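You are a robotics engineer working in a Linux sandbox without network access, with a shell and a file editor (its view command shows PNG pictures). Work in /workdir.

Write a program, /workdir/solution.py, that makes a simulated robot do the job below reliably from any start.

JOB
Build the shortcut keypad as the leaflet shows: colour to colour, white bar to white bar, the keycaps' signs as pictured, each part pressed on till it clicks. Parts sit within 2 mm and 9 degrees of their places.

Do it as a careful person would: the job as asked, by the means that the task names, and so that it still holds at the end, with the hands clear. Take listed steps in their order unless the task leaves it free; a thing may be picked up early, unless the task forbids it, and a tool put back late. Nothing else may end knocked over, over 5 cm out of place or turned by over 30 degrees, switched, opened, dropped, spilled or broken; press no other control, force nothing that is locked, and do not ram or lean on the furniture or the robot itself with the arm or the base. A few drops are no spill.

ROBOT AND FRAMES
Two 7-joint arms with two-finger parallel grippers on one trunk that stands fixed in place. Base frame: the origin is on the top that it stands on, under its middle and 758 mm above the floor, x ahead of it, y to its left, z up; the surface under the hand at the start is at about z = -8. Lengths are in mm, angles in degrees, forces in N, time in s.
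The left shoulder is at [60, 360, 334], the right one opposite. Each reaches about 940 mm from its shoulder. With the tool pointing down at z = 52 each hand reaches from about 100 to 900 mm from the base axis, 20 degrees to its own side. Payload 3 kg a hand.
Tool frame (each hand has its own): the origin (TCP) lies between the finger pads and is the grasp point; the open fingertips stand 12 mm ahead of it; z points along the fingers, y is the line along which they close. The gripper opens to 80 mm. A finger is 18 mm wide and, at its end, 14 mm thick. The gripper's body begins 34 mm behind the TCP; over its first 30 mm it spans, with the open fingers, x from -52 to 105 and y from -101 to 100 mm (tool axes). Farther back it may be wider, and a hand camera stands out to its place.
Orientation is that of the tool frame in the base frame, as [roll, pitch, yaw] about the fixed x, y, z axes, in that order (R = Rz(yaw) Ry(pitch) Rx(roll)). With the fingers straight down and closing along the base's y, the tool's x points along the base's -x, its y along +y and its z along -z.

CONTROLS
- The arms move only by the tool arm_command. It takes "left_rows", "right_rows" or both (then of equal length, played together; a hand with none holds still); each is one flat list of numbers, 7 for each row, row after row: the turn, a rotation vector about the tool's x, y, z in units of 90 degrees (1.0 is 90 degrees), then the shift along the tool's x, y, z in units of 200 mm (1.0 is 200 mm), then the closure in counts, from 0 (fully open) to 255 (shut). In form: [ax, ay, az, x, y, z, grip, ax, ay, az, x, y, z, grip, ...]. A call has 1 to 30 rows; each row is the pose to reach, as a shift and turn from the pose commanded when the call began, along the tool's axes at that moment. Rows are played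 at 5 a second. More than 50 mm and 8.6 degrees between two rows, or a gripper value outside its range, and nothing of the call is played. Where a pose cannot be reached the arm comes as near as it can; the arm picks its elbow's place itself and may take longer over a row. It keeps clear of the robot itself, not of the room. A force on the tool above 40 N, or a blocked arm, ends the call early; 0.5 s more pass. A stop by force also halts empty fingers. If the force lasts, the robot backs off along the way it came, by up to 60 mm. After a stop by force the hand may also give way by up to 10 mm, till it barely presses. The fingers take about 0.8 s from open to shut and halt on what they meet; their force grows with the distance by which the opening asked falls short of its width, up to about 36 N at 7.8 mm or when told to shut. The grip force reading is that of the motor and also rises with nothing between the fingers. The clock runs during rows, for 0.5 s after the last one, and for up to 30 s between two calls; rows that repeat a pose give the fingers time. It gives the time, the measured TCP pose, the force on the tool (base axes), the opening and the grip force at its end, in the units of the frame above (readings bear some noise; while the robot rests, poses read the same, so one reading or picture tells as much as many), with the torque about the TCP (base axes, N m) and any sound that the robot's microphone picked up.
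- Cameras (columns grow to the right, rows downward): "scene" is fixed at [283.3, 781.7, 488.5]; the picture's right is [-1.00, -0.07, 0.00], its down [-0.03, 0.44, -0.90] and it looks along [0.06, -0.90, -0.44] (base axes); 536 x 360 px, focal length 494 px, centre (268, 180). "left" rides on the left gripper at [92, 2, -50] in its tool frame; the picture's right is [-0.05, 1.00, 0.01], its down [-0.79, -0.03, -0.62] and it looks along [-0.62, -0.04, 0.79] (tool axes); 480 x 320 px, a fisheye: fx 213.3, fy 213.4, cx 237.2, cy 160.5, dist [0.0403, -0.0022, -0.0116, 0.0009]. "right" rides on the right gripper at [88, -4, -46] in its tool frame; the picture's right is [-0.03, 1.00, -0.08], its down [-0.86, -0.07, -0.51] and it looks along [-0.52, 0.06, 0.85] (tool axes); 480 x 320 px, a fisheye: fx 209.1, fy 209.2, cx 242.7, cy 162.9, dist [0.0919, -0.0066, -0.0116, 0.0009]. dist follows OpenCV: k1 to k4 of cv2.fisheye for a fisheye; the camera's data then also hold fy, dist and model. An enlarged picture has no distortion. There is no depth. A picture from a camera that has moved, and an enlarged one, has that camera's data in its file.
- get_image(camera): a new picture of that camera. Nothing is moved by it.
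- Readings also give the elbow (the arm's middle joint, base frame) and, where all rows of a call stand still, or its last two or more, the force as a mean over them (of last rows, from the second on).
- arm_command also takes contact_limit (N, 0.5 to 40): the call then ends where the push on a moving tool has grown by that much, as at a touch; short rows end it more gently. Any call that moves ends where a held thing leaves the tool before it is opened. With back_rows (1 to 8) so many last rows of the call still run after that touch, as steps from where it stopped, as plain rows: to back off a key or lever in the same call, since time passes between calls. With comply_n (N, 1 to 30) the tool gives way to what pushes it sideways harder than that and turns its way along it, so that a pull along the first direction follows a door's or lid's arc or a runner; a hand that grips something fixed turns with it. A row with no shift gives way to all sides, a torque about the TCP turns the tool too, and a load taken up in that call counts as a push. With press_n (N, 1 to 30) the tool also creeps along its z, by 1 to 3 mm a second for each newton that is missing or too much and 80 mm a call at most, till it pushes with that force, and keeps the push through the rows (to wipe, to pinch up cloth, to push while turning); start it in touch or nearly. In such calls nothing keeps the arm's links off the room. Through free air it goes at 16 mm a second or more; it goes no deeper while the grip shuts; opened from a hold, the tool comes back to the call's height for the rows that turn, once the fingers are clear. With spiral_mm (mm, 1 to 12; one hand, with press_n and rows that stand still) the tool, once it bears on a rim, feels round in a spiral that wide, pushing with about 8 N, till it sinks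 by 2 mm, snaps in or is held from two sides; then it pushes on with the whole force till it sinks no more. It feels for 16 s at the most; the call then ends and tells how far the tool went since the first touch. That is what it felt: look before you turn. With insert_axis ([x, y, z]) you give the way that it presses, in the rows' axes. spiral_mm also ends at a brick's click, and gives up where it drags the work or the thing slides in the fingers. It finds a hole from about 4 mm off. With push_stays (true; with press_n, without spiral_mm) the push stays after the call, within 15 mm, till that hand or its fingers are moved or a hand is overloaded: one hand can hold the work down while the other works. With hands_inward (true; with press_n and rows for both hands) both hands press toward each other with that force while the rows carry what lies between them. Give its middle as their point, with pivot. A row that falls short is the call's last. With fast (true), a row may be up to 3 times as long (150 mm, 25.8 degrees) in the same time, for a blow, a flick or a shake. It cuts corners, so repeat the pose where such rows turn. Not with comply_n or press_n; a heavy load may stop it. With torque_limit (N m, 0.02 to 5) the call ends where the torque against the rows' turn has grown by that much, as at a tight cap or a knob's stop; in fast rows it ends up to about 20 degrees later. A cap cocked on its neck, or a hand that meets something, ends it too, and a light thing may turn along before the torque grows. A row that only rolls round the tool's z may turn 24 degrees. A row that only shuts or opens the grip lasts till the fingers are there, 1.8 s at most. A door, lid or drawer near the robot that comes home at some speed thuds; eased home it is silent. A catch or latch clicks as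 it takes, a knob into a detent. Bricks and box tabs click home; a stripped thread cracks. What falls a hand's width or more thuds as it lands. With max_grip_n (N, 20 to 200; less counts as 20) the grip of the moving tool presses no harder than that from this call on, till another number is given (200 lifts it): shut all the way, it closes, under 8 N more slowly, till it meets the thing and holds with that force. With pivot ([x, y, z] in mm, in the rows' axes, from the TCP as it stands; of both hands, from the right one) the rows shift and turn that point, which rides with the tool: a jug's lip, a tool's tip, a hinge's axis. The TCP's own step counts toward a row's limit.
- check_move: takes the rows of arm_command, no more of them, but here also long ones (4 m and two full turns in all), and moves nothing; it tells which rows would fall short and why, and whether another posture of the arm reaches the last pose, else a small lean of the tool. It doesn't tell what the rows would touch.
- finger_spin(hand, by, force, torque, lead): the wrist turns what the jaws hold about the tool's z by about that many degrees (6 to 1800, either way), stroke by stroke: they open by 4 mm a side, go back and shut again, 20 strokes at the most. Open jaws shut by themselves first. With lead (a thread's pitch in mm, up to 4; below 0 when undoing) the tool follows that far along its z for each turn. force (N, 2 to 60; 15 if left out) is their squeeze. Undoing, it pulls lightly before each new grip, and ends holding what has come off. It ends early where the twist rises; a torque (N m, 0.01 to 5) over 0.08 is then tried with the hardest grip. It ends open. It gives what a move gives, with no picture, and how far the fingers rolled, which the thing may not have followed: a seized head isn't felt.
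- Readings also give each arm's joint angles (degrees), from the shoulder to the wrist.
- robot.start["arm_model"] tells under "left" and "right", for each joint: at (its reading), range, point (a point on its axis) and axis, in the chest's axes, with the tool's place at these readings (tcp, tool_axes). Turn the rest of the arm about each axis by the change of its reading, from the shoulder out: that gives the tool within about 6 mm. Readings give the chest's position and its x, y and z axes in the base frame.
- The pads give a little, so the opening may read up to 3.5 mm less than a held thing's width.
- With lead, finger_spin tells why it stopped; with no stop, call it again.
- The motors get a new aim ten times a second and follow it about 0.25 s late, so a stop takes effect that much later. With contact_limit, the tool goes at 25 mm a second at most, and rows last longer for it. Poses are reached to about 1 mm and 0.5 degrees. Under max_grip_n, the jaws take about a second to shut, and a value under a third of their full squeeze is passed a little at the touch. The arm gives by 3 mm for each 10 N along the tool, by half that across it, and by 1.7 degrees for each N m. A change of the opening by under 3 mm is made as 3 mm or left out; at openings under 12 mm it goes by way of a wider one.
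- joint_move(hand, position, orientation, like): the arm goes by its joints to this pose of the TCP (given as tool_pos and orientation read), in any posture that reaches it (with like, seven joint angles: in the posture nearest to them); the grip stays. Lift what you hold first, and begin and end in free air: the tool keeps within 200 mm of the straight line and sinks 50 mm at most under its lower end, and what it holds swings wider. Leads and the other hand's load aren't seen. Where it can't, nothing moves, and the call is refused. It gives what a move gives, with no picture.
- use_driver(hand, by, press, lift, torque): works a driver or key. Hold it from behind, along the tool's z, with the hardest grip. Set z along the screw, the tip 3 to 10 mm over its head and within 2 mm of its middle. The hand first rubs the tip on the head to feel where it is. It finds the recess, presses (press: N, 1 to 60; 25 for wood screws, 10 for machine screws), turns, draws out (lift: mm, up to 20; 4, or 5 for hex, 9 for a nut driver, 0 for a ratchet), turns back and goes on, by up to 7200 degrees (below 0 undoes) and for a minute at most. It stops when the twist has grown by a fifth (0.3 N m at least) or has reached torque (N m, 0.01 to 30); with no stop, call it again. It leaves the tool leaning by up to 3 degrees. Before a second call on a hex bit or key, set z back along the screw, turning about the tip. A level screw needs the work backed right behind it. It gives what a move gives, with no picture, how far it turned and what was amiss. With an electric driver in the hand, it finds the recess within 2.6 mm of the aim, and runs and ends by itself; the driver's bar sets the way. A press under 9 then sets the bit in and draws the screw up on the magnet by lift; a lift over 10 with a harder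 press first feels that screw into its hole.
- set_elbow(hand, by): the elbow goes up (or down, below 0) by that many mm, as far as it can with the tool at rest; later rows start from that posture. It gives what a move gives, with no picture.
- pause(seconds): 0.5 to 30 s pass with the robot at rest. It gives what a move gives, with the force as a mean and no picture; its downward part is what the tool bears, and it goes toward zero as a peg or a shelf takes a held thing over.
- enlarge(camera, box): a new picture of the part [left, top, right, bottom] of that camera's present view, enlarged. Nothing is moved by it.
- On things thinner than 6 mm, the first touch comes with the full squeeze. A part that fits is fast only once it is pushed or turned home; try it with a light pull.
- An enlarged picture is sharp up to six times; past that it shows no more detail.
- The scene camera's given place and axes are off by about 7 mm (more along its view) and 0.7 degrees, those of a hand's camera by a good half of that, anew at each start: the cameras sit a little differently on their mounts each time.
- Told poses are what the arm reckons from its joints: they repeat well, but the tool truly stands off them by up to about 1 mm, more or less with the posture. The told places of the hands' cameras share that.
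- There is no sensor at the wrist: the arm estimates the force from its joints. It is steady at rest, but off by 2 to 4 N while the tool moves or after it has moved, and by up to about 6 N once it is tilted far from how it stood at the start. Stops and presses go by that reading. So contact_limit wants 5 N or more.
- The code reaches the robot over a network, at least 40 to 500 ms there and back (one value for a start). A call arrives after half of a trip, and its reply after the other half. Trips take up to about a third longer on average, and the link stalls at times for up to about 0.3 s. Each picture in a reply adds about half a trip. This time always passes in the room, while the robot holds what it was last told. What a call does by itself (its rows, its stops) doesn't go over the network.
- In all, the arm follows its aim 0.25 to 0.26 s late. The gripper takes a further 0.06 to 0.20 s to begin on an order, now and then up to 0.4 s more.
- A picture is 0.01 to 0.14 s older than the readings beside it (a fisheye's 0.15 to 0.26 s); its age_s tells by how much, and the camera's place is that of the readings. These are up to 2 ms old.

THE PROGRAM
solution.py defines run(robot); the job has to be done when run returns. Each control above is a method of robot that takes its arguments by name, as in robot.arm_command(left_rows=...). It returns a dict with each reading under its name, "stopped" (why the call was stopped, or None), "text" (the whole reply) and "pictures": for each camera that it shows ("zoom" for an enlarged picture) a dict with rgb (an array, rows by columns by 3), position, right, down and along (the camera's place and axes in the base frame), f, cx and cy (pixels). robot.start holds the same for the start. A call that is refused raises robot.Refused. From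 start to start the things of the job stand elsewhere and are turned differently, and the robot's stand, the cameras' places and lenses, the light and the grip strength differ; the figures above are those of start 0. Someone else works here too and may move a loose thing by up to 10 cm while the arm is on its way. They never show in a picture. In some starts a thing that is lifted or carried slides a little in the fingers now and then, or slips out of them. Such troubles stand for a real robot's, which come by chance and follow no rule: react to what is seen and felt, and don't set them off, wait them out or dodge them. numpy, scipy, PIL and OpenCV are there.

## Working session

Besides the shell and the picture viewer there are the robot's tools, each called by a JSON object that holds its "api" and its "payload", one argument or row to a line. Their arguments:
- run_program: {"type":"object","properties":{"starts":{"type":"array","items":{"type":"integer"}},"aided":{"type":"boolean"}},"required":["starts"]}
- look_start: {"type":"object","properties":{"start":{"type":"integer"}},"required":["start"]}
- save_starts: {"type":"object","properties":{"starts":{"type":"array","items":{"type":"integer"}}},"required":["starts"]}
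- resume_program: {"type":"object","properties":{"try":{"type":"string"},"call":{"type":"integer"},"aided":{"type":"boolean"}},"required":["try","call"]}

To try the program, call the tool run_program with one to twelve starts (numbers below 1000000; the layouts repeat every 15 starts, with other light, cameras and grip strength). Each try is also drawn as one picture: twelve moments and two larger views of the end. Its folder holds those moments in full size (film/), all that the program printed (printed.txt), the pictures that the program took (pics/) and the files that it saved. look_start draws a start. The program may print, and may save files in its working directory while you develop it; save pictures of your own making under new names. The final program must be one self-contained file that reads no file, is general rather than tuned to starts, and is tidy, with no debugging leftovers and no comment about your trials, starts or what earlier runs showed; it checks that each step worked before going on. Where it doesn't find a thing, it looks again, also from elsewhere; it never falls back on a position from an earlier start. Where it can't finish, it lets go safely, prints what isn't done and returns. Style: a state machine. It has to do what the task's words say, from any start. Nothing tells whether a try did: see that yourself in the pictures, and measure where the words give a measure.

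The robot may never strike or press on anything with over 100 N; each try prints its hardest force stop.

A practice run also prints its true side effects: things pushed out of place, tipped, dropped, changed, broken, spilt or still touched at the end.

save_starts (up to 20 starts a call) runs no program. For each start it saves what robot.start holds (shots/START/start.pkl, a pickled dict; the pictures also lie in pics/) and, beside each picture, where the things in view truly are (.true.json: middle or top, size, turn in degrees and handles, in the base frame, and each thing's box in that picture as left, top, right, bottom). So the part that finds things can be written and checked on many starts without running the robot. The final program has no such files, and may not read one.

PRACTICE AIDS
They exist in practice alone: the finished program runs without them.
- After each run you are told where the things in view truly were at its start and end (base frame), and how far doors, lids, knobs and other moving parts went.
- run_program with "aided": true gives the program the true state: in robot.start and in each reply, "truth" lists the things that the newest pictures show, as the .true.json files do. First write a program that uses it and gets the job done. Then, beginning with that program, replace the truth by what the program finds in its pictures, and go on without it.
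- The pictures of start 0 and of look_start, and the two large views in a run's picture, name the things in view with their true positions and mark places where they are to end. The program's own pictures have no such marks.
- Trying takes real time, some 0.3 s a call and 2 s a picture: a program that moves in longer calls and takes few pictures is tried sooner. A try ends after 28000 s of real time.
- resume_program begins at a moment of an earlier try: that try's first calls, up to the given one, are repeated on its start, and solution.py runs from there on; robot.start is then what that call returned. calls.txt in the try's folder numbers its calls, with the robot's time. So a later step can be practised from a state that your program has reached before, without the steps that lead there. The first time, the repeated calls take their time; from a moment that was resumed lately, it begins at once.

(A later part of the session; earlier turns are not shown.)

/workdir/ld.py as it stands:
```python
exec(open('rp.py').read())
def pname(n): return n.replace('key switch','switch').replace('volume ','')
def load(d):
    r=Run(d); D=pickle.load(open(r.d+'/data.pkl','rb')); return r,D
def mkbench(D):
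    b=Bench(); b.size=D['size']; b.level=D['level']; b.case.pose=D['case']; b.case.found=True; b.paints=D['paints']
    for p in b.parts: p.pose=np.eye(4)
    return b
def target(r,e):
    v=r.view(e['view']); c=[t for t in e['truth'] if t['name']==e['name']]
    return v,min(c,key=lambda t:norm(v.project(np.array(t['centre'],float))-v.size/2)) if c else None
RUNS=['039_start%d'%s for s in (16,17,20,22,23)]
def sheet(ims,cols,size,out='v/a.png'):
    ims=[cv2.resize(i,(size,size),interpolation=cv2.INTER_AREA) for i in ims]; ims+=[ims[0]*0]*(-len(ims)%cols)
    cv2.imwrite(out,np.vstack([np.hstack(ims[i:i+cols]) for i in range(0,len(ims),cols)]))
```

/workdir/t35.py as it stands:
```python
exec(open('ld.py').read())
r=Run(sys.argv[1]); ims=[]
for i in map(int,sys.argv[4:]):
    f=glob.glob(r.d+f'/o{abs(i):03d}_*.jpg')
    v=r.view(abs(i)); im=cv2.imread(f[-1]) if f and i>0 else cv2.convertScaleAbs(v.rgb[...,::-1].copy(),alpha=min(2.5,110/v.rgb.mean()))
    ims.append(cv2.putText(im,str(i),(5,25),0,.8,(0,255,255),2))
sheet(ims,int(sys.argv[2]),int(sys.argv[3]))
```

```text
start 193: the program ran to its end; ended at 1649 s after 1063 calls; force stops 0; side effects: none; picture: runs/066_start193/film.png
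truly, at the start (base frame, mm): keypad case middle [325.0, 126.0, 10.0], turned 5.0 degrees; red key switch middle [324.0, -64.0, 25.0], turned 121.0 degrees; red keycap middle [263.0, -1.0, 23.0], turned 163.0 degrees; green key switch middle [211.0, -117.0, 25.0], turned -33.0 degrees; green keycap middle [274.0, -81.0, 23.0], turned 42.0 degrees; yellow key switch middle [334.0, -14.0, 25.0], turned 24.0 degrees; yellow keycap middle [261.0, -42.0, 23.0], turned 167.0 degrees; blue key switch middle [216.0, -63.0, 25.0], turned -107.0 degrees; blue keycap middle [223.0, -20.0, 23.0], turned -133.0 degrees; orange key switch middle [313.0, -105.0, 25.0], turned 43.0 degrees; orange keycap middle [266.0, -116.0, 23.0], turned 68.0 degrees; purple key switch middle [209.0, 18.0, 25.0], turned 178.0 degrees; purple keycap middle [331.0, 21.0, 23.0], turned 21.0 degrees; volume knob middle [210.0, -153.0, 25.0], turned -170.0 degrees; volume knob middle [279.0, -160.0, 25.0], turned -137.0 degrees; display middle [340.0, -146.0, 25.0], turned 92.0 degrees
truly, at the end (base frame, mm): keypad case middle [322.0, 153.0, 10.0], turned 4.0 degrees; red key switch middle [269.0, 153.0, 16.0], turned 4.0 degrees; red keycap middle [269.0, 153.0, 26.0], turned -176.0 degrees; green keycap middle [300.0, 155.0, 26.0], turned 5.0 degrees; yellow key switch middle [331.0, 158.0, 16.0], turned 4.0 degrees; yellow keycap middle [331.0, 158.0, 26.0], turned -175.0 degrees; blue keycap middle [272.0, 112.0, 26.0], turned -176.0 degrees; orange key switch middle [303.0, 114.0, 16.0], turned 4.0 degrees; orange keycap middle [303.0, 114.0, 26.0], turned 94.0 degrees; purple keycap middle [335.0, 117.0, 26.0], turned 94.0 degrees; volume knob middle [376.0, 130.0, 24.0], turned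 105.0 degrees; volume knob middle [371.0, 186.0, 24.0], turned 108.0 degrees; display middle [297.0, 195.0, 15.0], turned 4.0 degrees; keypad leaflet middle [515.0, -45.0, 131.0], turned -102.0 degrees; laptop lid middle [393.0, 406.0, 9.0], turned to -0.0 degrees (shut 0.0, open 110.0); laptop middle [393.0, 406.0, 0.0], turned -99.0 degrees
truly, parts that move: laptop lid turns from 0 (shut) to 110 (open) degrees: -0 at the start, -0 to -0 on the way, -0 at the end
[179] Setback in carry: dropped green switch
[244] Setback in carry: dropped red switch
[375] Setback in carry: dropped purple switch
[493] Setback in carry: dropped orange switch
[666] Setback in carry: dropped green keycap
[750] Setback in approach: the red keycap is not where it was
[872] Setback in carry: dropped blue keycap
[1063] The keypad is built.
['calibrate', 'survey', 'push:display', 'push:yellow switch', 'DROP green switch', 'survey', 'push:green switch', 'DROP red switch', 'survey', 'find_case', 'set_down:red switch', 'set_down:red switch', 'DROP purple switch', 'survey', 'set_down:purple switch', 'set_down:purple switch', 'push:purple switch', 'DROP orange switch', 'survey', 'set_down:orange switch', 'set_down:orange switch', 'push:orange switch', 'DROP green keycap', 'survey', 'calibrate', 'survey', 'DROP blue keycap', 'survey', 'set_down:blue keycap', 'push:blue keycap'] pics 223 real 4591

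start 196: the program ran to its end; ended at 1902 s after 1114 calls; force stops 0; side effects: none; picture: runs/066_start196/film.png
truly, at the start (base frame, mm): keypad case middle [321.0, -156.0, 6.0], turned 20.0 degrees; red key switch middle [341.0, -360.0, 21.0], turned 16.0 degrees; red keycap middle [396.0, -362.0, 19.0], turned -97.0 degrees; green key switch middle [354.0, -411.0, 21.0], turned -8.0 degrees; green keycap middle [343.0, -321.0, 19.0], turned 154.0 degrees; yellow key switch middle [385.0, -315.0, 21.0], turned 143.0 degrees; yellow keycap middle [332.0, -452.0, 19.0], turned 9.0 degrees; blue key switch middle [415.0, -388.0, 21.0], turned 40.0 degrees; blue keycap middle [432.0, -417.0, 19.0], turned 1.0 degrees; orange key switch middle [382.0, -431.0, 21.0], turned 39.0 degrees; orange keycap middle [289.0, -376.0, 19.0], turned -13.0 degrees; purple key switch middle [285.0, -345.0, 21.0], turned 8.0 degrees; purple keycap middle [319.0, -399.0, 19.0], turned -16.0 degrees; volume knob middle [316.0, -510.0, 21.0], turned 77.0 degrees; volume knob middle [394.0, -488.0, 21.0], turned 37.0 degrees; display middle [432.0, -472.0, 21.0], turned 107.0 degrees
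truly, at the end (base frame, mm): keypad case middle [330.0, -152.0, 6.0], turned 22.0 degrees; red key switch middle [280.0, -168.0, 13.0], turned 22.0 degrees; red keycap middle [280.0, -168.0, 22.0], turned 22.0 degrees; green key switch middle [309.0, -156.0, 13.0], turned 22.0 degrees; green keycap middle [309.0, -156.0, 22.0], turned 21.0 degrees; yellow key switch middle [337.0, -145.0, 13.0], turned 22.0 degrees; yellow keycap middle [337.0, -145.0, 22.0], turned 22.0 degrees; blue key switch middle [295.0, -205.0, 13.0], turned 22.0 degrees; blue keycap middle [295.0, -205.0, 22.0], turned 21.0 degrees; orange key switch middle [324.0, -194.0, 13.0], turned 22.0 degrees; orange keycap middle [324.0, -194.0, 22.0], turned -159.0 degrees; purple keycap middle [352.0, -182.0, 22.0], turned 22.0 degrees; volume knob middle [366.0, -106.0, 20.0], turned -171.0 degrees; volume knob middle [387.0, -158.0, 20.0], turned 11.0 degrees; display middle [294.0, -120.0, 11.0], turned 22.0 degrees; keypad leaflet middle [598.0, -207.0, 116.0], turned -73.0 degrees
[225] Setback in carry: dropped red switch
[420] Setback in carry: dropped purple switch
[449] Setback in set_down: something lies under the purple switch
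[598] Setback in carry: dropped blue switch
[716] Setback in carry: dropped yellow keycap
[775] Setback in approach: the green keycap is not where it was
[929] Setback in carry: dropped blue keycap
[1066] Setback in carry: dropped knob
[1114] The keypad is built.
['calibrate', 'survey', 'push:display', 'push:yellow switch', 'DROP red switch', 'survey', 'set_down:red switch', 'set_down:red switch', 'push:red switch', 'calibrate', 'DROP purple switch', 'survey', 'set_down:purple switch', 'set_down:purple switch', 'push:purple switch', 'push:orange switch', 'set_down:blue switch', 'DROP blue switch', 'survey', 'set_down:blue switch', 'push:blue switch', 'DROP yellow keycap', 'survey', 'survey', 'DROP blue keycap', 'survey', 'find_case', 'set_down:blue keycap', 'DROP knob', 'survey'] pics 228 real 4458

start 182: the program ran to its end; ended at 2061 s after 1051 calls; force stops 0; side effects: none; picture: runs/066_start182/film.png
truly, at the start (base frame, mm): keypad case middle [318.0, 139.0, 8.0], turned 113.0 degrees; red key switch middle [266.0, -127.0, 23.0], turned 80.0 degrees; red keycap middle [347.0, -78.0, 21.0], turned -24.0 degrees; green key switch middle [348.0, -38.0, 23.0], turned 23.0 degrees; green keycap middle [240.0, -27.0, 21.0], turned 101.0 degrees; yellow key switch middle [285.0, 1.0, 23.0], turned 1.0 degrees; yellow keycap middle [288.0, -159.0, 21.0], turned -82.0 degrees; blue key switch middle [241.0, 18.0, 23.0], turned 83.0 degrees; blue keycap middle [250.0, -71.0, 21.0], turned 130.0 degrees; orange key switch middle [348.0, 5.0, 23.0], turned -41.0 degrees; orange keycap middle [230.0, -124.0, 21.0], turned -90.0 degrees; purple key switch middle [285.0, -50.0, 23.0], turned -157.0 degrees; purple keycap middle [297.0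, -94.0, 21.0], turned 147.0 degrees; volume knob middle [325.0, -134.0, 23.0], turned -12.0 degrees; volume knob middle [231.0, -160.0, 23.0], turned -87.0 degrees; display middle [333.0, -177.0, 22.0], turned 86.0 degrees
truly, at the end (base frame, mm): keypad case middle [297.0, 179.0, 8.0], turned 114.0 degrees; red keycap middle [314.0, 131.0, 24.0], turned -66.0 degrees; green keycap middle [302.0, 159.0, 24.0], turned 114.0 degrees; yellow key switch middle [289.0, 186.0, 14.0], turned 114.0 degrees; yellow keycap middle [289.0, 186.0, 24.0], turned -66.0 degrees; blue keycap middle [350.0, 147.0, 24.0], turned 114.0 degrees; orange keycap middle [338.0, 175.0, 24.0], turned -66.0 degrees; purple key switch middle [326.0, 203.0, 14.0], turned 114.0 degrees; purple keycap middle [326.0, 203.0, 24.0], turned -156.0 degrees; volume knob middle [251.0, 214.0, 22.0], turned 160.0 degrees; volume knob middle [301.0, 236.0, 22.0], turned -103.0 degrees; display middle [266.0, 143.0, 14.0], turned -67.0 degrees; keypad leaflet middle [588.0, 61.0, 118.0], turned -90.0 degrees; keypad parts board middle [286.0, -89.0, 7.0], turned -94.0 degrees; laptop lid middle [354.0, 450.0, 8.0], turned to -0.0 degrees (shut 0.0, open 110.0); laptop middle [354.0, 450.0, -1.0], turned -90.0 degrees
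truly, parts that move: laptop lid turns from 0 (shut) to 110 (open) degrees: -0 at the start, -0 to -0 on the way, -0 at the end
[97] Setback in carry: dropped display
[203] Setback in check: the display is not seen on its seat
[208] GAVE UP display
[225] Setback in carry: dropped yellow switch
[291] Setback in carry: dropped green switch
[609] Setback in carry: dropped green keycap
[770] Setback in carry: dropped blue keycap
[785] Setback in grip: the way down to the blue keycap is blocked
[899] Setback in carry: dropped knob
[965] Setback in carry: dropped knob
[1051] The keypad is built.
['calibrate', 'survey', 'DROP display', 'survey', 'find_case', 'set_down:display', 'set_down:display', 'DROP yellow switch', 'survey', 'push:yellow switch', 'DROP green switch', 'survey', 'find_case', 'set_down:green switch', 'set_down:green switch', 'push:purple switch', 'push:orange switch', 'push:blue switch', 'DROP green keycap', 'survey', 'set_down:green keycap', 'DROP blue keycap', 'survey', 'set_down:blue keycap', 'set_down:blue keycap', 'set_down:blue keycap', 'DROP knob', 'survey', 'DROP knob', 'survey', 'set_down:knob'] pics 231 real 4978
```

```bash
cd /workdir; cat br.sh; cat lg.sh; grep -c "dropped" runs/066*/printed.txt; ./lg.sh 066_start184 588 634 200 | grep -v " PART " | head -60
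```

```text
#!/bin/bash
# brief view of a stretch of a log
./lg.sh $1 $2 $3 400 | grep -E "^==|^!!|PLAN|find_loose|TRUTH|stopped" | grep -vE "== (recover|grip)" | sed -E -e 's/ d \[[^]]*\]\[[^]]*\]//' -e 's/ t=[0-9]+ real=[0-9]+//' -e 's/find_loose //' -e 's/\]\[[^]]*\]/]/' -e "s/([0-9]{2})\.[0-9]+/\1/g" | sed -e ':a;N;$!ba;s/\n TRUTH/ T/g' | cut -c1-${4:-150}
#!/bin/bash
# lg.sh run from to [width] : log lines between call numbers (runs of check lines cut to two)
awk -v a=$2 -v b=$3 '{ if (match($0,/^ +#[0-9]+/)) {s=substr($0,RSTART,RLENGTH); sub(/ +#/,"",s); n=s+0} else if ($1=="==") n=$4+0; if ($1=="check:") k++; else {if (k>2 && n>=a && n<=b) print " ... " k " checks"; k=0}; if (n>=a && n<=b && k<=2) print }' runs/$1*/log.txt | sed -e 's/  */ /g' -e 's/check: .*(row /check (row /' -e 's/ (1 is at the shoulder)//' -e 's/ F \[[^]]*, \([^],]*\)\]/ Fz \1/' | cut -c1-${4:-170}
runs/066_start182/printed.txt:7
runs/066_start184/printed.txt:6
runs/066_start185/printed.txt:9
runs/066_start186/printed.txt:7
runs/066_start187/printed.txt:6
runs/066_start188/printed.txt:8
runs/066_start189/printed.txt:8
runs/066_start190/printed.txt:4
runs/066_start191/printed.txt:3
runs/066_start192/printed.txt:2
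runs/066_start193/printed.txt:6
runs/066_start196/printed.txt:6
 #588 2r [297.0, -26.4, 67.0] Fz 2.8 gap 26.1 
 #589 3r [297.0, -26.4, 67.0] Fz 2.7 gap 26.1 
 #590 3r [295.9, -26.3, 66.3] Fz 1.6 gap 26.1 
!! Setback in carry: dropped orange switch
== recover call 590 t=2084 real=5951 left orange switch
 #591 2r [296.0, -26.4, 66.3] Fz 1.6 gap 26.1 
== survey call 591 t=2085 real=5952 left orange switch
 #594 11r [342.8, -15.7, 315.4] Fz 2.9 gap 79.6 [ 44 -1 1 121 20 81 39] E[115 305 651]
 find_loose v155 orange switch q=0.15 [ 322.11 -150.82 23.36][ 0. 0. -25.4] d [-1.89 -9.45 0. ][ 0. 0. -25.4] hue 0.26 tilt 0 under 3.6
 TRUTH tilt 136 err [ 101.1 -122.8 23.8]
 find_loose v156 orange switch q=0.69 [218.45 -24.5 11.95][128.6 50.6 20.7] d [-11.55 4.87 -11.41][128.6 50.6 20.7] hue 0.03 tilt 136 under -20.1
 TRUTH tilt 136 err [ 1. -0.2 -0.4]
 find_loose v157 orange switch q=0.16 [269.33 101.79 19.5 ][ 0. 0. -16.9] d [-8.67 -0.85 -3.86][ 0. 0. -16.9] hue 0.57 tilt 0 under -0.3
 TRUTH tilt 136 err [ 48.3 129.8 19.9]
 find_loose v155 orange switch q=0.40 [230.68 -53.58 29.73][77.6 -1.5 -1.8] d [ 4.69 -0.22 6.36][77.6 -1.5 -1.8] hue 0.00 tilt 78 under 3.6
 TRUTH tilt 136 err [ 9.4 -32.8 24.3]
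 find_loose v158 orange switch q=0.17 [ 231.01 -125.85 37.88][ -91.1 -126.2 -12.6] d [ 9.01 -8.48 14.51][ -91.1 -126.2 -12.6] hue 0.28 tilt 154 under 3.6
 TRUTH tilt 136 err [ 8.3 -95.2 24.2]
 find_loose v159 orange switch q=0.33 [468.44 -44. -0.31][ 0. 0. -30.2] d [ 12.45 -0.64 -23.68][ 0. 0. -30.2] hue 0.10 tilt 0 under -20.1
 TRUTH tilt 136 err [247.4 -16. 0.1]
 find_loose v159 orange switch q=0.24 [471.85 -75.37 6.06][-75.3 23.1 -28.6] d [ 7.85 -6.01 -17.3 ][-75.3 23.1 -28.6] hue 0.26 tilt 78 under -20.1
 TRUTH tilt 136 err [254.9 -41.4 0.6]
 find_loose v160 orange switch q=0.48 [231.12 70.78 31.74][-133.3 30.4 -11.4] d [3.12 0.15 8.38][-133.3 30.4 -11.4] hue 0.00 tilt 136 under -0.3
 TRUTH tilt 136 err [ 12.3 103.4 19.4]
== approach call 601 t=2089 real=6125 left orange switch
 PLAN cost 24.9 left yaw None rest [ 276.51 -114.19 35.06][ 93.6 -93.8 -49. ] grasp -1/-44 twist 66 radius 417 hand 99 fingers [21.54 2.57]
 #604 10r [253.2, -61.1, 107.1] Fz -0.2 gap 21.3 [ 54 11 11 144 -5 25 22] E[131 238 629]
 find_loose v161 orange switch q=0.89 [218.81 -25.58 11.9 ][127.9 51.8 21.1] d [-0.48 0.72 0.76][-0.3 0.6 -0.9] hue 0.01 tilt 136 under -20.1
 TRUTH tilt 136 err [ 1.4 -1.2 -0.4]
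 #607 5r [219.9, -25.7, 56.9] Fz 2.7 gap 21.3 [ 60 15 6 152 -8 13 27] E[133 217 618]
 find_loose v162 orange switch q=0.70 [219.14 -26.03 11.82][127.3 51.3 21. ] d [-0.08 0.34 0.44][-0.6 -0.3 0. ] hue 0.21 tilt 135 under -20.1
 TRUTH tilt 136 err [ 1.7 -1.8 -0.5]
== grip call 608 t=2214 real=6149 left orange switch
 #610 3r [220.0, -26.8, 56.6] Fz 1.4 gap 21.3 
 CENTRE 0.6 [219.78 -26.61 14.97] calls 1 first [0.12 0.91] left [ 0.22 -0.19]
 #611 18r {'contact_limit': 8} [219.5, -27.3, 35.3] Fz 2.0 gap 21.3 ['stopped in row 11 (left hand): the force on the tool changed by as much as was asked; the commanded pose now l'] 
!! Setback in grip: the way down to the orange switch is blocked
== recover call 611 t=2227 real=6158 left orange switch
 #612 4r [219.4, -26.8, 64.8] Fz 0.6 gap 21.3 
== approach call 612 t=2229 real=6163 left orange switch
 PLAN cost 32.2 left yaw None rest [ 276.13 -116.27 35.77][ 87. -108.2 -61.8] grasp -30/-37 twist 36 radius 418 hand 99 fingers [29.38 7.69]
 #615 7r [233.9, -74.5, 106.6] Fz 0.8 gap 29.2 [ 52 12 15 144 -6 25 -4] E[131 234 627]
 find_loose v163 orange switch q=0.80 [218.97 -25.84 11.95][128.3 51.7 20.6] d [ 0. -0.1 -0.27][1.1 0. 0. ] hue 0.03 tilt 137 under -20.1
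 TRUTH tilt 136 err [ 1.5 -1.5 -0.4]
 #618 6r [221.7, -25.5, 57.4] Fz 0.7 gap 29.2 [ 53 15 12 151 -12 16 -1] E[144 221 618]
 find_loose v164 orange switch q=0.89 [218.63 -26.4 11.85][127.2 51.3 20.7] d [-0.63 0.06 0.18][-1.1 -0.2 -0.2] hue 0.01 tilt 135 under -20.1
 TRUTH tilt 136 err [ 1.2 -2.2 -0.4]
== grip call 619 t=2238 real=6171 left orange switch
 #621 3r [221.2, -26.0, 57.4] Fz 1.7 gap 29.2 
 CENTRE 0.6 [221.24 -26.09 15.07] calls 1 first [0.46 0.59] left [-0.04 0.09]
 #622 18r {'contact_limit': 8} [221.4, -26.4, 21.2] Fz 2.1 gap 29.2 ['stopped in row 17 (left hand): the force on the tool changed by as much as was asked; the commanded pose now l'] 
!! Setback in grip: the way down to the orange switch is blocked
== recover call 622 t=2245 real=6175 left orange switch
 #623 5r [221.4, -25.7, 64.5] Fz 1.2 gap 29.2 [ 51 14 13 152 -11 15 -1] E[141 228 622]
== approach call 623 t=2247 real=6178 left orange switch
 PLAN cost 33.4 left yaw None rest [ 307. -111.98 36.47][-26.9 156.9 76.5] grasp 31/-21 twist 6 radius 419 hand 99 fingers [30.06 4.19]
 #626 7r [209.1, -74.2, 107.4] Fz 1.5 gap 29.2 [ 47 11 22 145 -11 25 -28] E[130 239 629]
 find_loose v165 orange switch q=0.87 [218.52 -25.5 11.95][128.3 51.8 20.7] d [ 0.54 -0.44 -0.58][1.1 0.3 0.1] hue 0.04 tilt 137 under -20.1
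 TRUTH tilt 136 err [ 1.1 -1.2 -0.4]
 #629 6r [222.9, -25.6, 56.4] Fz 1.7 gap 29.2 [ 46 16 17 151 -17 16 -27] E[155 225 616]
```

```bash
cd /workdir && python t35.py 066_start184 3 420 156 161 162 && grep -A1 "BOARD\|find_board\| board " runs/066_start184/log.txt | head -5; ./lg.sh 066_start184 634 692 200 | grep -E "PLAN|contact|CENTRE" | cut -c1-170
```

```text
   find v15 board q=0.96 [ 287.16 -164.82   24.54][-0.   0.  85.5] d [ -3.06 -10.1    1.18][ 0.   0.  -8.3] 
   PART display True [ 347.26 -248.65   23.36][ 0.   0.  92.1]
 CENTRE 0.6 [219.73 -26.86 15.05] calls 1 first [-0.13 0.66] left [ 0.37 -0.44]
 #643 18r {'contact_limit': 8} [219.9, -27.4, 35.8] Fz 1.0 gap 19.3 ['stopped in row 10 (left hand): the force on the tool changed by as much as was asked; the commanded 
 PLAN cost 39.7 left yaw None rest [ 272.97 -120.2 35.71][ 44. -143. -88.4] grasp -14/10 twist -144 radius 422 hand 99 fingers [24.41 0.71]
 CENTRE 0.6 [222.52 -27.64 15.95] calls 0 first [-0.32 0.34] left [-0.32 0.34]
 #654 18r {'contact_limit': 8} [222.4, -27.7, 23.4] Fz 1.9 gap 24.3 ['stopped in row 17 (left hand): the force on the tool changed by as much as was asked; the commanded 
 PLAN cost 40.3 left yaw None rest [ 276.05 -116.26 35.82][ 87.5 -109. -61. ] grasp -30/-37 twist 36 radius 417 hand 99 fingers [29.41 8.93]
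 CENTRE 0.6 [221.25 -25.77 14.99] calls 0 first [-0.15 0.07] left [-0.15 0.07]
 #668 18r {'contact_limit': 8} [220.8, -26.5, 21.2] Fz 1.9 gap 29.2 ['stopped in row 17 (left hand): the force on the tool changed by as much as was asked; the commanded 
 PLAN cost 41.4 left yaw None rest [ 306.99 -111.96 36.47][-26.9 157.1 76.2] grasp 30/-21 twist 6 radius 419 hand 99 fingers [30.07 4.45]
 CENTRE 0.6 [222.78 -25.82 15.09] calls 0 first [-0.38 0.42] left [-0.38 0.42]
 #678 18r {'contact_limit': 8} [222.9, -25.8, 26.6] Fz 0.8 gap 29.2 ['stopped in row 14 (left hand): the force on the tool changed by as much as was asked; the commanded 
 PLAN cost 41.5 left yaw None rest [ 276.55 -114.29 35.07][ 93.8 -93.4 -50.5] grasp 2/-44 twist 66 radius 418 hand 99 fingers [19.23 1.65]
 CENTRE 0.6 [219.7 -26.93 15.03] calls 2 first [-0.3 0.73] left [ 0.2 -0.37]
 #690 18r {'contact_limit': 8} [219.3, -27.4, 35.5] Fz 2.0 gap 19.3 ['stopped in row 11 (left hand): the force on the tool changed by as much as was asked; the commanded 
 PLAN cost 0.9 left yaw 0 rest None grasp -0/12 twist -65 radius 628 hand 21 fingers [24.05 8.58]
```

View /workdir/v/a.png

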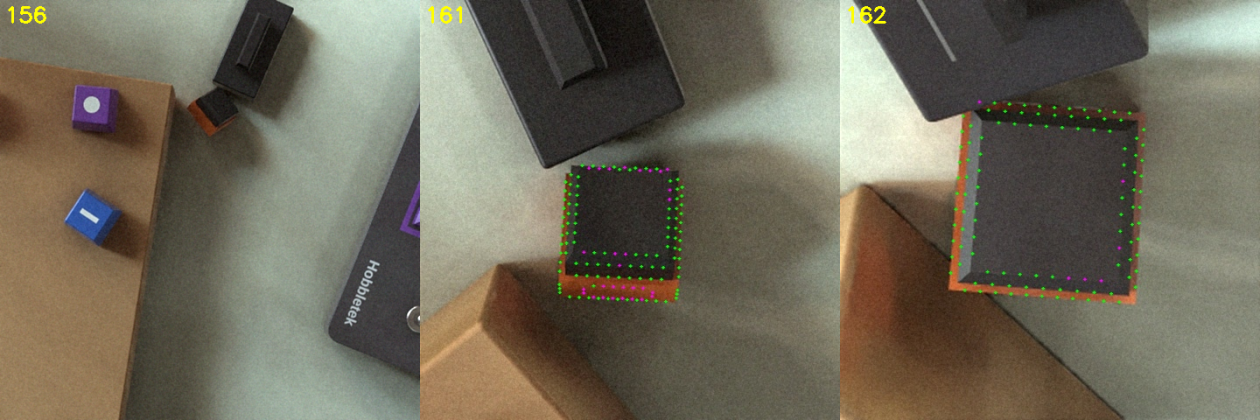

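```bash
cd /workdir; ./br.sh 066_start182 96 208 190 | grep -v "q=0.[0-3]" | head -50
```

```text
!! Setback in carry: dropped display
== survey call 98 left display
 v27 display q=0.44 [323 49 6.96] hue 0.00 tilt 59 under -19 T tilt 44 err [-4. 11 10]
 v28 display q=0.47 [322 56 11] hue 0.00 tilt 90 under -19 T tilt 44 err [ 1.2 7.5 11]
== slide_case call 107 left knob
== find_case call 114 left knob
== approach call 122 left display
 PLAN cost 11 left yaw None rest [265 -25 20] grasp -0/78 twist -143 radius 417 hand 75 fingers [23 0.42]
 v33 display q=0.72 [320 42 -6.68] hue 0.00 tilt 36 under -19 T tilt 37 err [-1.2 -0. -0.2]
== approach call 127 left display
 PLAN cost 13 left yaw None rest [316 -28 16] grasp -0/-0 twist -1 radius 411 hand 90 fingers [28 13 ]
 v34 display q=0.74 [320 42 -6.59] hue 0.00 tilt 37 under -19 T tilt 37 err [-1. -0.1 -0.2]
 v35 display q=0.79 [320 41 -6.66] hue 0.00 tilt 37 under -19 T tilt 37 err [-1.2 -1.1 -0.2]
== set_down call 140 left display
== approach call 145 left display
 PLAN cost 13 left yaw None rest [309 -25 16] grasp -0/-0 twist 147 radius 463 hand 99 fingers [25 2.23]
 v36 display q=0.84 [317 -31 16] hue 0.00 tilt 36 under 3.5 T tilt 37 err [-0.4 -0.7 0.1]
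 v37 display q=0.85 [317 -31 16 ] hue 0.00 tilt 36 under 3.5 T tilt 37 err [-0.2 -0.6 0.2]
== set_down call 156 left display
 #159 10r {'contact_limit': 8} [313, -21, 31] Fz 2.6 gap 18 ['stopped in row 10 (left hand): the force on the tool changed by as much as was asked; the commanded pose now l'] [ 56 23 0 143 -
== approach call 161 left display
 PLAN cost 0.9 left yaw 0 rest None grasp 0/0 twist 101 radius 465 hand 53 fingers [48 8.22]
 v38 display q=0.75 [328 -32 41] hue 0.00 tilt 90 under 9.9 T tilt 37 err [ 9.5 -7.9 19]
== approach call 165 left display
 PLAN cost 6.0 left yaw None rest [321. -61 21] grasp 0/-45 twist -78 radius 468 hand 99 fingers [27 99. ]
 v39 display q=0.75 [306 -25 16 ] hue 0.00 tilt 38 under 3.5 T tilt 37 err [-1. -0.2 0.1]
== approach call 169 left display
 PLAN cost 1.2 left yaw 0 rest None grasp 0/0 twist 101 radius 464 hand 47 fingers [48 9.25]
 v40 display q=0.72 [307 -25 16 ] hue 0.00 tilt 38 under 3.5 T tilt 37 err [-0.4 -0.1 0.1]
 v41 display q=0.94 [307 -25 16] hue 0.00 tilt 36 under 3.5 T tilt 37 err [-0.6 -0.4 0.2]
== carry call 181 left display T tilt 1 err [-0.3 -0.2 -0.4]
== align call 185 left display T tilt 1 err [ 0.3 0.2 -0.3]
== insert call 194 left display
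== press call 195 left display
== check call 201 left display T tilt 0 err [-1. -0.3 -0.8] T tilt 0 err [-1. -0.3 -0.8] T tilt 0 err [-0.9 -0.4 0. ] T tilt 0 err [-1.7 -0.8 -0. ] T tilt 0 err [-1.3 -0.7 1.3] T tilt 0 err 
!! Setback in check: the display is not seen on its seat
== approach call 204 left display
 PLAN cost 0.0 left yaw 0 rest None grasp 0/0 twist 29 radius 324 hand 99 fingers [27 58]
 v48 display q=0.95 [281 122 7.98] hue 0.00 tilt 0 under -4.1 T tilt 0 err [-0.7 -0.1 0.8]
!! GAVE UP display
== approach call 208 left yellow switch
 PLAN cost 0.2 left yaw 0 rest None grasp -0/0 twist 13 radius 424 hand 99 fingers [23 11]
```

```bash
cd /workdir && ./lg.sh 066_start190 278 362 200 | grep -v " PART \|find_loose\|TRUTH" | head -50
```

```text
== approach call 278 t=333 real=1176 left purple switch
 PLAN cost 5.7 left yaw None rest [263.29 -17.01 20.17][ 11.4 27.3 -43.7] grasp -0/78 twist -102 radius 322 hand 99 fingers [24.17 37.77]
 #281 29r [193.5, 110.6, 111.4] Fz 1.7 gap 24.2 [ 100 -15 -47 170 -10 31 -139] E[124 379 654]
 #282 joint_move [ 54 -11 7 170 15 32 -156] [62.9, 338.9, 660.0] 
== approach call 283 t=412 real=1218 left purple switch
 PLAN cost 24.9 left yaw None rest [271.06 -14.3 24.89][ 100.6 41.7 -101. ] grasp 45/0 twist -11 radius 320 hand 99 fingers [18.86 1.12]
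 #286 17r [217.7, 58.5, 65.2] Fz -1.5 gap 19.1 [ 86 19 -11 142 -28 59 -17] E[ 89 183 607]
 #289 5r [232.0, 90.3, 51.0] Fz 0.1 gap 19.1 [ 86 19 -14 147 -30 54 -17] E[ 94 183 607]
== grip call 290 t=441 real=1319 left purple switch
 #292 3r [232.7, 89.5, 51.1] Fz -1.6 gap 19.1 
 CENTRE 0.6 [232.55 89.91 29.88] calls 1 first [-0.55 0.39] left [ 0.15 -0.41]
 #293 10r {'contact_limit': 8} [233.2, 90.1, 29.7] Fz 2.0 gap 19.1 
 #294 2r [233.2, 90.1, 29.7] Fz 2.1 gap 14.3 
 #295 7r [232.6, 90.2, 59.0] Fz -2.0 gap 14.3 
== set_down call 295 t=450 real=1327 left purple switch
 #297 18r [264.5, -18.7, 49.2] Fz 1.6 gap 14.3 [ 79 18 -14 148 -156 30 -2] E[112 191 609]
 #298 joint_move [ 63 18 1 149 -154 32 -9] [138.9, 205.0, 609.8] 
 #299 10r {'contact_limit': 8} [264.5, -19.2, 33.6] Fz 2.4 gap 14.3 [ 63 20 1 148 -155 34 -7] E[145 192 601]
 #300 2r [264.4, -18.8, 32.5] Fz -0.6 gap 24.2 
 #301 7r [264.4, -18.8, 59.4] Fz -0.9 gap 24.2 [ 74 35 -17 115 -162 -33 0] E[150 129 547]
== approach call 301 t=462 real=1417 left purple switch
 PLAN cost 7.6 left yaw None rest [263.32 -17.04 20.13][ 11.2 27. -44.2] grasp 0/78 twist 153 radius 435 hand 99 fingers [21.52 3.77]
 check (row 1: joint 5, 6 at its end; short by 14.0 mm and 1.0 degrees; another posture of the arm reaches the last pose)
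 check (row 1: joint 5, 6 at its end; short by 14.0 mm and 1.0 degrees; another posture of the arm reaches the last pose)
 ... 4 checks
 #308 4r [263.7, -18.4, 68.0] Fz -1.5 gap 21.1 
 #309 joint_move [ 75 34 -18 116 -162 -33 1] [146.0, 133.9, 553.1] 
 check (row 2: joint 5, 6 at its end; short by 4.0 mm and 12.0 degrees; another posture of the arm reaches th
 check (row 2: joint 5, 6 at its end; short by 4.0 mm and 12.0 degrees; another posture of the arm reaches th
 ... 23 checks
 #335 4r [263.9, -18.1, 68.8] Fz -1.4 gap 21.1 
 #336 joint_move [ 75 34 -18 116 -162 -33 1] [145.9, 134.0, 553.9] 
 check (row 3: joint 5, 6 at its end; short by 2.0 mm and 12.0 degrees; another posture of the arm reaches the last po
 check (row 12: joint 6, 7 at its end; short by 2.0 mm and 16.0 degrees; another posture of the arm reaches the last pose
 ... 16 checks
!! Setback in approach: no way leads there
== recover call 352 t=487 real=1447 left purple switch
 #353 2r [263.9, -18.1, 68.9] Fz -1.3 gap 21.1 
== change_arm call 353 t=490 real=1529 left purple switch
 check (row 1: joint 5, 6 at its end; short by 11.0 mm and 1.0 degrees; another posture of the arm reaches the last pose)
 check (row 1: joint 5, 6 at its end; short by 11.0 mm and 1.0 degrees; another posture of the arm reaches the last pose)
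 ... 4 checks
 #360 4r [263.9, -18.1, 68.9] Fz -1.3 gap 21.1 
 #361 joint_move [ 75 34 -18 116 -162 -33 1] [145.9, 134.0, 553.9] 
 check (row 5: joint 5, 6 at its end; short by 6.0 mm and 
 check (row 4: joint 5, 6 at its end; short by 7.0 mm a
```

```bash
cd /workdir && ./lg.sh 066_start192 596 632 200 | grep -v " PART \|q=0.[0-4]\|TRUTH" | head -30; grep -n "calibrate call" runs/066_start191/log.txt | head -3
```

```text
== push call 597 t=1180 real=3511 right orange switch
 #598 3r [355.5, 301.7, 50.6] Fz 0.1 gap 0.0 
 #599 2r [355.5, 301.7, 50.8] Fz 0.1 gap 0.0 
 #600 10r [355.9, 302.5, 43.0] Fz 3.1 gap 0.0 
 #601 4r [355.9, 302.8, 42.8] Fz 6.9 gap 0.0 
 #602 4r [355.4, 302.9, 42.5] Fz 10.0 gap 0.0 
 #603 4r [355.9, 302.3, 41.5] Fz 13.4 gap 0.0 ['heard: snap'] 
 #604 5r [355.9, 302.1, 41.7] Fz 6.4 gap 0.0 
 #605 3r [355.9, 302.1, 41.8] Fz 4.6 gap 0.0 
 #606 3r [355.5, 301.8, 61.7] Fz -1.0 gap 0.0 
 #607 2r [355.5, 301.8, 61.7] Fz -1.2 gap 30.0 
== check call 607 t=1196 real=3525 right orange switch
 find v133 case q=0.98 [326.65 266.47 18.61][ 0. 0. 135.3] d [-0.09 -0.05 0.1 ][ 0. -0. -0.] 
 settle v134 orange switch q=0.90 [355.33 295.35 13.63][ 0. -0. 135.2] d [-0.05 0.07 -0.02][-0. -0. -0.] hue 0.00 tilt 0 under -4.9
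 settle v134 orange switch q=0.90 [355.32 295.34 13.64][ 0. -0. 135.2] d [-0.05 0.09 -0.81][-0. -0. -0.] hue 0.00 tilt 0 under -4.9
 STAND orange switch -0.07 [-0.05 0.07 -0.02][-0. -0. -0.]
!! Setback in choose: there is no safe way to take the blue switch
== recover call 609 t=1196 real=3528 right blue switch
 #610 2r [355.7, 301.9, 63.6] Fz -1.3 gap 30.0 
== survey call 610 t=1198 real=3529 right blue switch
 #613 13r [279.0, 97.3, 308.5] Fz 0.5 gap 80.0 [ 53 3 4 117 23 77 47] E[ 117 -277 645]
 find_loose v136 blue switch q=0.82 [295.08 100.24 22.11][0. 0. 0.1] d [2.22 0.81 0. ][0. 0. 0.1] hue 0.00 tilt 0 under 3.6
!! Setback in choose: there is no safe way to take the blue switch
== recover call 615 t=1201 real=3536 right blue switch
 #616 2r [279.0, 97.3, 308.5] Fz 0.6 gap 80.0 
== survey call 616 t=1203 real=3537 right blue switch
 #619 8r [293.6, -20.8, 308.4] Fz -1.4 gap 80.0 [ 49 -5 2 126 8 87 14] E[ 93 -317 656]
 find_loose v138 blue switch q=0.86 [294.69 100.47 22.11][0. 0. 0.2] d [1.33 1.67 0. ][0. 0. 0.2] hue 0.00 tilt 0 under 3.6
!! Setback in choose: there is no safe way to take the blue switch
== recover call 621 t=1206 real=3542 right blue switch
24:== calibrate call 34 t=41 real=71 right 
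748:== calibrate call 429 t=1083 real=4391 left green switch
790:== calibrate call 474 t=1115 real=4429 left green switch
```

```bash
cd /workdir; sed -n 748,778p runs/066_start191/log.txt | sed -e 's/  */ /g' -e 's/check: .*(row /check (row /' | cut -c1-130 | grep -v "^ *check" ; grep -E "find_held.*display" runs/066_start182/log.txt runs/065_start18[45]/log.txt | sed -e 's/  */ /g' | cut -c1-90; sed -n 1,12p runs/066_start191/printed.txt
```

```text
== calibrate call 429 t=1083 real=4391 left green switch
 #432 30r [230.6, 137.5, 177.4] F [-0.5, -0.1, -2.2] gap 79.9 [ 88 -42 -48 174 -44 47 -140] E[117 535 604]
 #433 2r [230.5, 137.9, 178.8] F [-0.4, 0.3, -2.5] gap 79.9 
 #434 joint_move [ 90 -44 -51 174 -46 48 -138] [126.0, 543.3, 595.9] 
 #435 joint_move [ 91 -45 -52 173 -47 49 -138] [128.8, 545.7, 593.0] 
 find v96 case q=0.98 [189.92 157.47 10.67][ -0.2 0.2 109. ] d [ 14.99 9.37 -26.21][ 0. 0.2 -0.3] 
 settle v96 case q=0.98 [189.93 157.46 10.69][ -0.2 0.2 109. ] d [-0.01 -0. 0.01][-0. 0. 0.] 
 #454 28r [167.6, 152.9, 259.4] F [-0.2, -2.3, -3.7] gap 79.9 [ 85 -53 -30 168 -14 74 47] E[ 81 573 580]
 #455 joint_move [ 55 -48 2 169 9 72 25] [-44.0, 504.0, 608.0] 
 find v97 case q=0.96 [194.38 155.27 10.24][ 0. -0.2 109. ] d [-10.67 -11.55 -38.5 ][-0.1 -0.1 0.1] 
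 settle v97 case q=0.96 [194.38 155.27 10.22][ 0. -0.2 109. ] d [-0. -0. -0.02][-0. -0. 0.] 
 #461 9r [159.7, 129.3, 177.8] F [-0.2, 0.6, -2.5] gap 79.9 [ 9 -98 78 174 79 100 34] E[-264 332 304]
 #462 joint_move [ 10 -96 77 174 78 98 34] [-264.9, 335.1, 316.0] 
 find v98 case q=0.98 [194.6 157.69 10.65][ 0.2 -0.2 109. ] d [ 2.83 -16.38 -25.37][-0.1 -0.3 -0. ] 
runs/066_start182/log.txt: find_held v43 display q=0.71 [280.81 122.76 36.81][ -1.4 -0.4 1
runs/066_start182/log.txt: find_held v45 display q=0.71 [282.24 123.25 13.91][ 0.5 -0.4 11
runs/065_start184/log.txt: find_held v29 display q=0.69 [248.69 125.4 44.75][ -0.5 0.3 -29
runs/065_start184/log.txt: find_held v31 display q=0.72 [248.96 125.37 21.66][ 0.2 0.1 -29
runs/065_start185/log.txt: find_held v26 display q=0.81 [307.65 184.72 43.15][ 1.4 -1.3 -1
runs/065_start185/log.txt: find_held v28 display q=0.82 [305.66 185.26 19.15][ -0.3 -0.2 -
[75] Setback in touch: the case's top was not felt
[139] Setback in carry: dropped display
[159] Setback in grip: the way down to the display is blocked
[173] Setback in grip: the fingers missed the display
[186] GAVE UP display
[204] Setback in carry: dropped yellow switch
[261] Setback in grip: the way down to the green switch is blocked
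[276] Setback in set_down: something lies under the green switch
[308] Setback in grip: the way down to the green switch is blocked
[343] Setback in carry: dropped green switch
[359] Setback in approach: the green switch is not where it was
[415] Setback in approach: no way leads there
```

View /workdir/runs/066_start192/film.png

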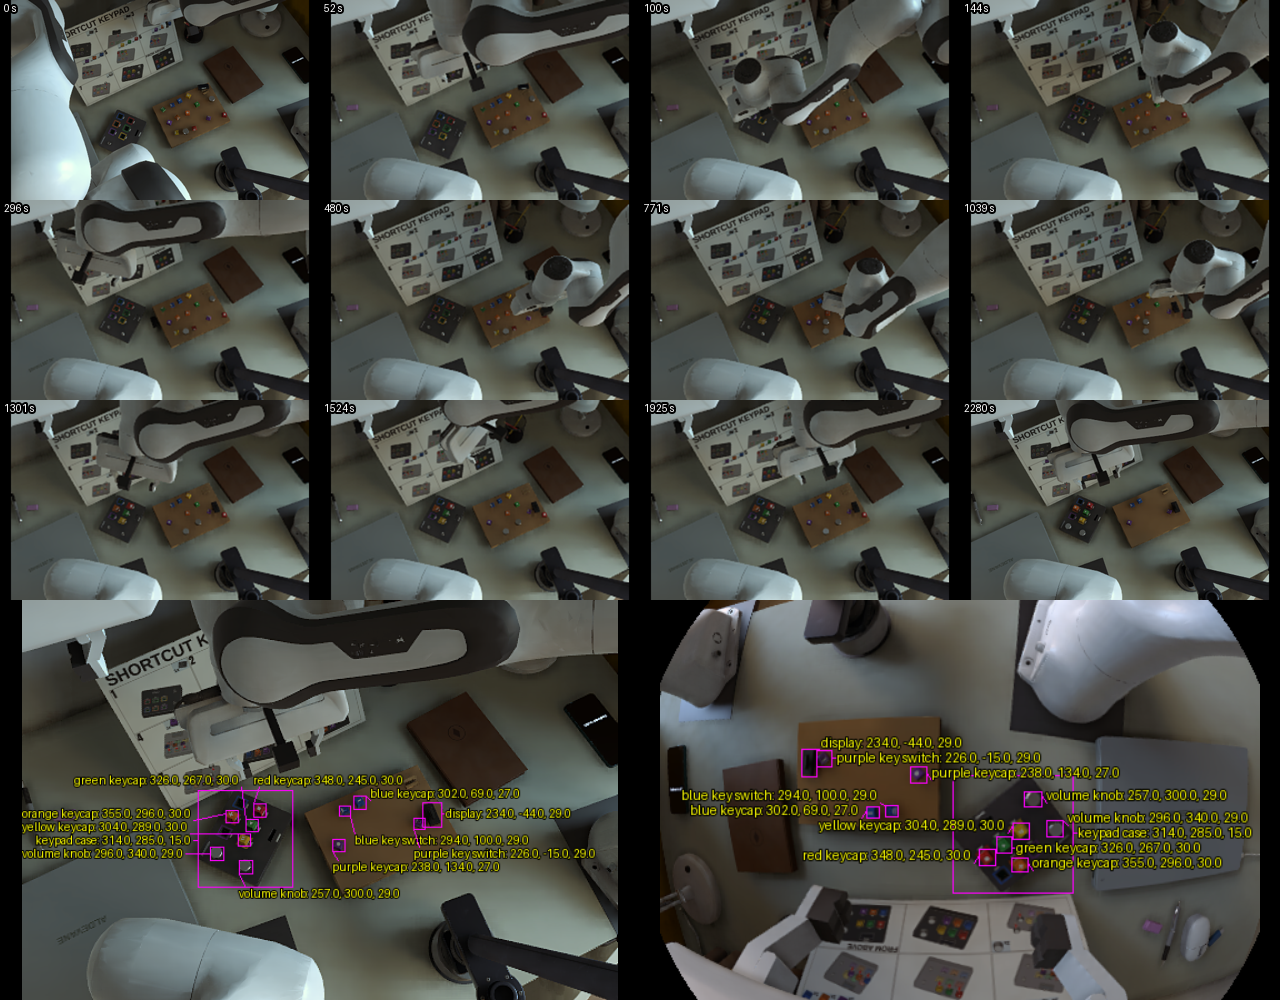

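```bash
cd /workdir && ./br.sh 066_start188 1104 1203 150 | grep -v "q=0.[0-3]" | head -24; echo; ./br.sh 066_start188 96 215 150 | grep -v "q=0.[0-4]\|== approach" | head -36
```

```text
!! Setback in carry: dropped knob
== survey call 1105 left knob
 v236 knob q=0.46 [527 36 -8.16] hue 0.00 tilt 0 under -19 T tilt 0 err [ 157 -103 -22]
 v237 knob q=0.86 [337 -34 15] hue 0.00 tilt 180 under -11 T tilt 180 err [-0.7 0.5 8.1]
 v238 knob q=0.45 [369 140 11 ] hue 1.09 tilt 0 under -0.3 T tilt 0 err [-0.4 0.8 -3.1]
 v239 knob q=0.42 [271 -52 31] hue 0.00 tilt 88 under 9.8 T tilt 180 err [-60 -22 31]
== approach call 1114 left knob
 PLAN cost 28 left yaw None rest [ 263 -114 30] grasp 15/12 twist -6 radius 479 hand 4 fingers [28 7.99]
 v240 knob q=0.87 [338 -34 7.05] hue 0.00 tilt 179 under -19 T tilt 180 err [ 0.5 0.1 -0.5]
!! Setback in choose: there is no safe way to take the knob
== survey call 1119 left knob
 v243 knob q=0.41 [467 -4.77 23] hue 0.15 tilt 59 under 3.5 T tilt 180 err [130 36 27]
== approach call 1128 left knob
 PLAN cost 5.8 left yaw None rest [ 270 -106 20] grasp 0/-43 twist -27 radius 474 hand 84 fingers [28 99. ]
 v247 knob q=0.55 [278 -55 25] hue 0.00 tilt 90 under 3.5 T tilt 180 err [-65 -25 25]
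 v248 knob q=0.67 [281 -59 37] hue 0.05 tilt 88 under 16 T tilt 180 err [-61 -19 38]
== approach call 1135 left knob
 PLAN cost 5.7 left yaw None rest [ 265 -111 19] grasp -0/76 twist 63 radius 462 hand 89 fingers [28 99. ]
 v249 knob q=0.62 [277 -53 21] hue 0.00 tilt 88 under -0.3 T tilt 180 err [-65 -23 21]
!! Setback in approach: the knob is not where it was
== survey call 1140 left knob
 v257 knob q=0.57 [369 139 11 ] hue 0.87 tilt 0 under -0.3 T tilt 0 err [-0.3 -0.2 -3.1]
== approach call 1152 left knob
 PLAN cost 17 left yaw None rest [ 263 -114 30] grasp 0/12 twist 16 radius 477 hand 41 fingers [28 99. ]

!! Setback in carry: dropped display
== survey call 98 left display
 v32 display q=0.75 [328 -17 5.53] hue 0.00 tilt 179 under -19 T tilt 180 err [-0.2 0.1 -1.2]
 PLAN cost 17 left yaw None rest [267 -69 38] grasp 7/12 twist 64 radius 458 hand 50 fingers [22 2.73]
 v33 display q=0.69 [328 -17 5.82] hue 0.00 tilt 179 under -19 T tilt 180 err [ 0.1 0.5 -1. ]
 v34 display q=0.73 [329 -18 5.63] hue 0.00 tilt 179 under -19 T tilt 180 err [ 0.7 -0.2 -1.1]
== set_down call 118 left display
 PLAN cost 9.2 left yaw None rest [267 -69 28] grasp 1/73 twist -28 radius 473 hand 51 fingers [28 4.36]
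 v35 display q=0.79 [283 -55 29] hue 0.00 tilt 178 under 3.5 T tilt 180 err [ 0.1 0.7 -0.4]
 PLAN cost 18 left yaw None rest [ 283 -169 30] grasp -4/-46 twist -119 radius 468 hand 99 fingers [43 1.61]
 v36 display q=0.84 [282 -55 28] hue 0.00 tilt 179 under 3.5 T tilt 180 err [-0.2 0.3 -0.8]
 v37 display q=0.66 [282 -55 28] hue 0.00 tilt 179 under 3.5 T tilt 180 err [-0. 0.3 -0.8]
== set_down call 140 left display
 #143 9r {'contact_limit': 8} [283, -168, 35] Fz 2.0 gap 38 ['stopped in row 9 (left hand): the force on the tool changed by as much as was asked; the
 PLAN cost 11 left yaw None rest [ 284 -169 20 ] grasp -1/-78 twist -20 radius 579 hand 55 fingers [48 6.48]
 v38 display q=0.76 [ 274 -178 28] hue 0.00 tilt 180 under 3.5 T tilt 180 err [-0.3 0.3 -1. ]
 PLAN cost 18 left yaw None rest [267 -69 38] grasp -0/12 twist 71 radius 575 hand 59 fingers [22 1.21]
 v39 display q=0.75 [ 274 -178 29] hue 0.00 tilt 178 under 3.5 T tilt 180 err [-0.4 0.5 -0.5]
 v40 display q=0.80 [ 275 -178 28] hue 0.00 tilt 179 under 3.5 T tilt 180 err [ 0.4 0. -0.8]
== set_down call 162 left display
 PLAN cost 9.2 left yaw None rest [267 -69 27 ] grasp -0/73 twist -27 radius 473 hand 51 fingers [27 5.42]
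 v41 display q=0.68 [291 -56 42] hue 0.00 tilt 91 under 9.8 T tilt 180 err [ 3.7 4.4 19]
 PLAN cost 6.1 left yaw None rest [ 248 -153 20] grasp -19/79 twist 62 radius 461 hand 83 fingers [39 99. ]
 v42 display q=0.79 [283. -56 28] hue 0.00 tilt 179 under 3.5 T tilt 180 err [ 0.1 -0.1 -0.9]
 PLAN cost 21 left yaw None rest [ 283 -169 30] grasp 1/-44 twist -118 radius 469 hand 99 fingers [43 0.8 ]
 v43 display q=0.82 [283 -55 28] hue 0.00 tilt 179 under 3.5 T tilt 180 err [-0. 0.3 -0.8]
 v44 display q=0.74 [284 -55 32] hue 0.00 tilt 179 under 6.7 T tilt 180 err [1.2 0.4 2.3]
== set_down call 189 left display
 #192 9r {'contact_limit': 8} [284, -170, 35] Fz 2.8 gap 38 ['stopped in row 9 (left hand): the force on the tool changed by as much as was asked; the
 PLAN cost 11 left yaw None rest [ 284 -169 20 ] grasp 1/-78 twist -22 radius 580 hand 57 fingers [48 6.8 ]
 v45 display q=0.71 [ 274 -180 28] hue 0.00 tilt 180 under 3.5 T tilt 180 err [-0.7 0. -0.9]
 PLAN cost 20 left yaw None rest [267 -69 38] grasp -2/12 twist 67 radius 576 hand 57 fingers [22 0.67]
 v46 display q=0.74 [ 273 -180 29] hue 0.00 tilt 178 under 3.5 T tilt 180 err [-0.9 -0.1 -0.5]
 v47 display q=0.82 [ 274 -180 28] hue 0.00 tilt 179 under 3.5 T tilt 180 err [-0.6 -0.1 -0.8]
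== set_down call 210 left display
 #213 9r {'contact_limit': 8} [268, -68, 45] Fz 2.0 gap 18 ['stopped in row 9 (left hand): the force on the tool changed by as much as was asked; the 
```

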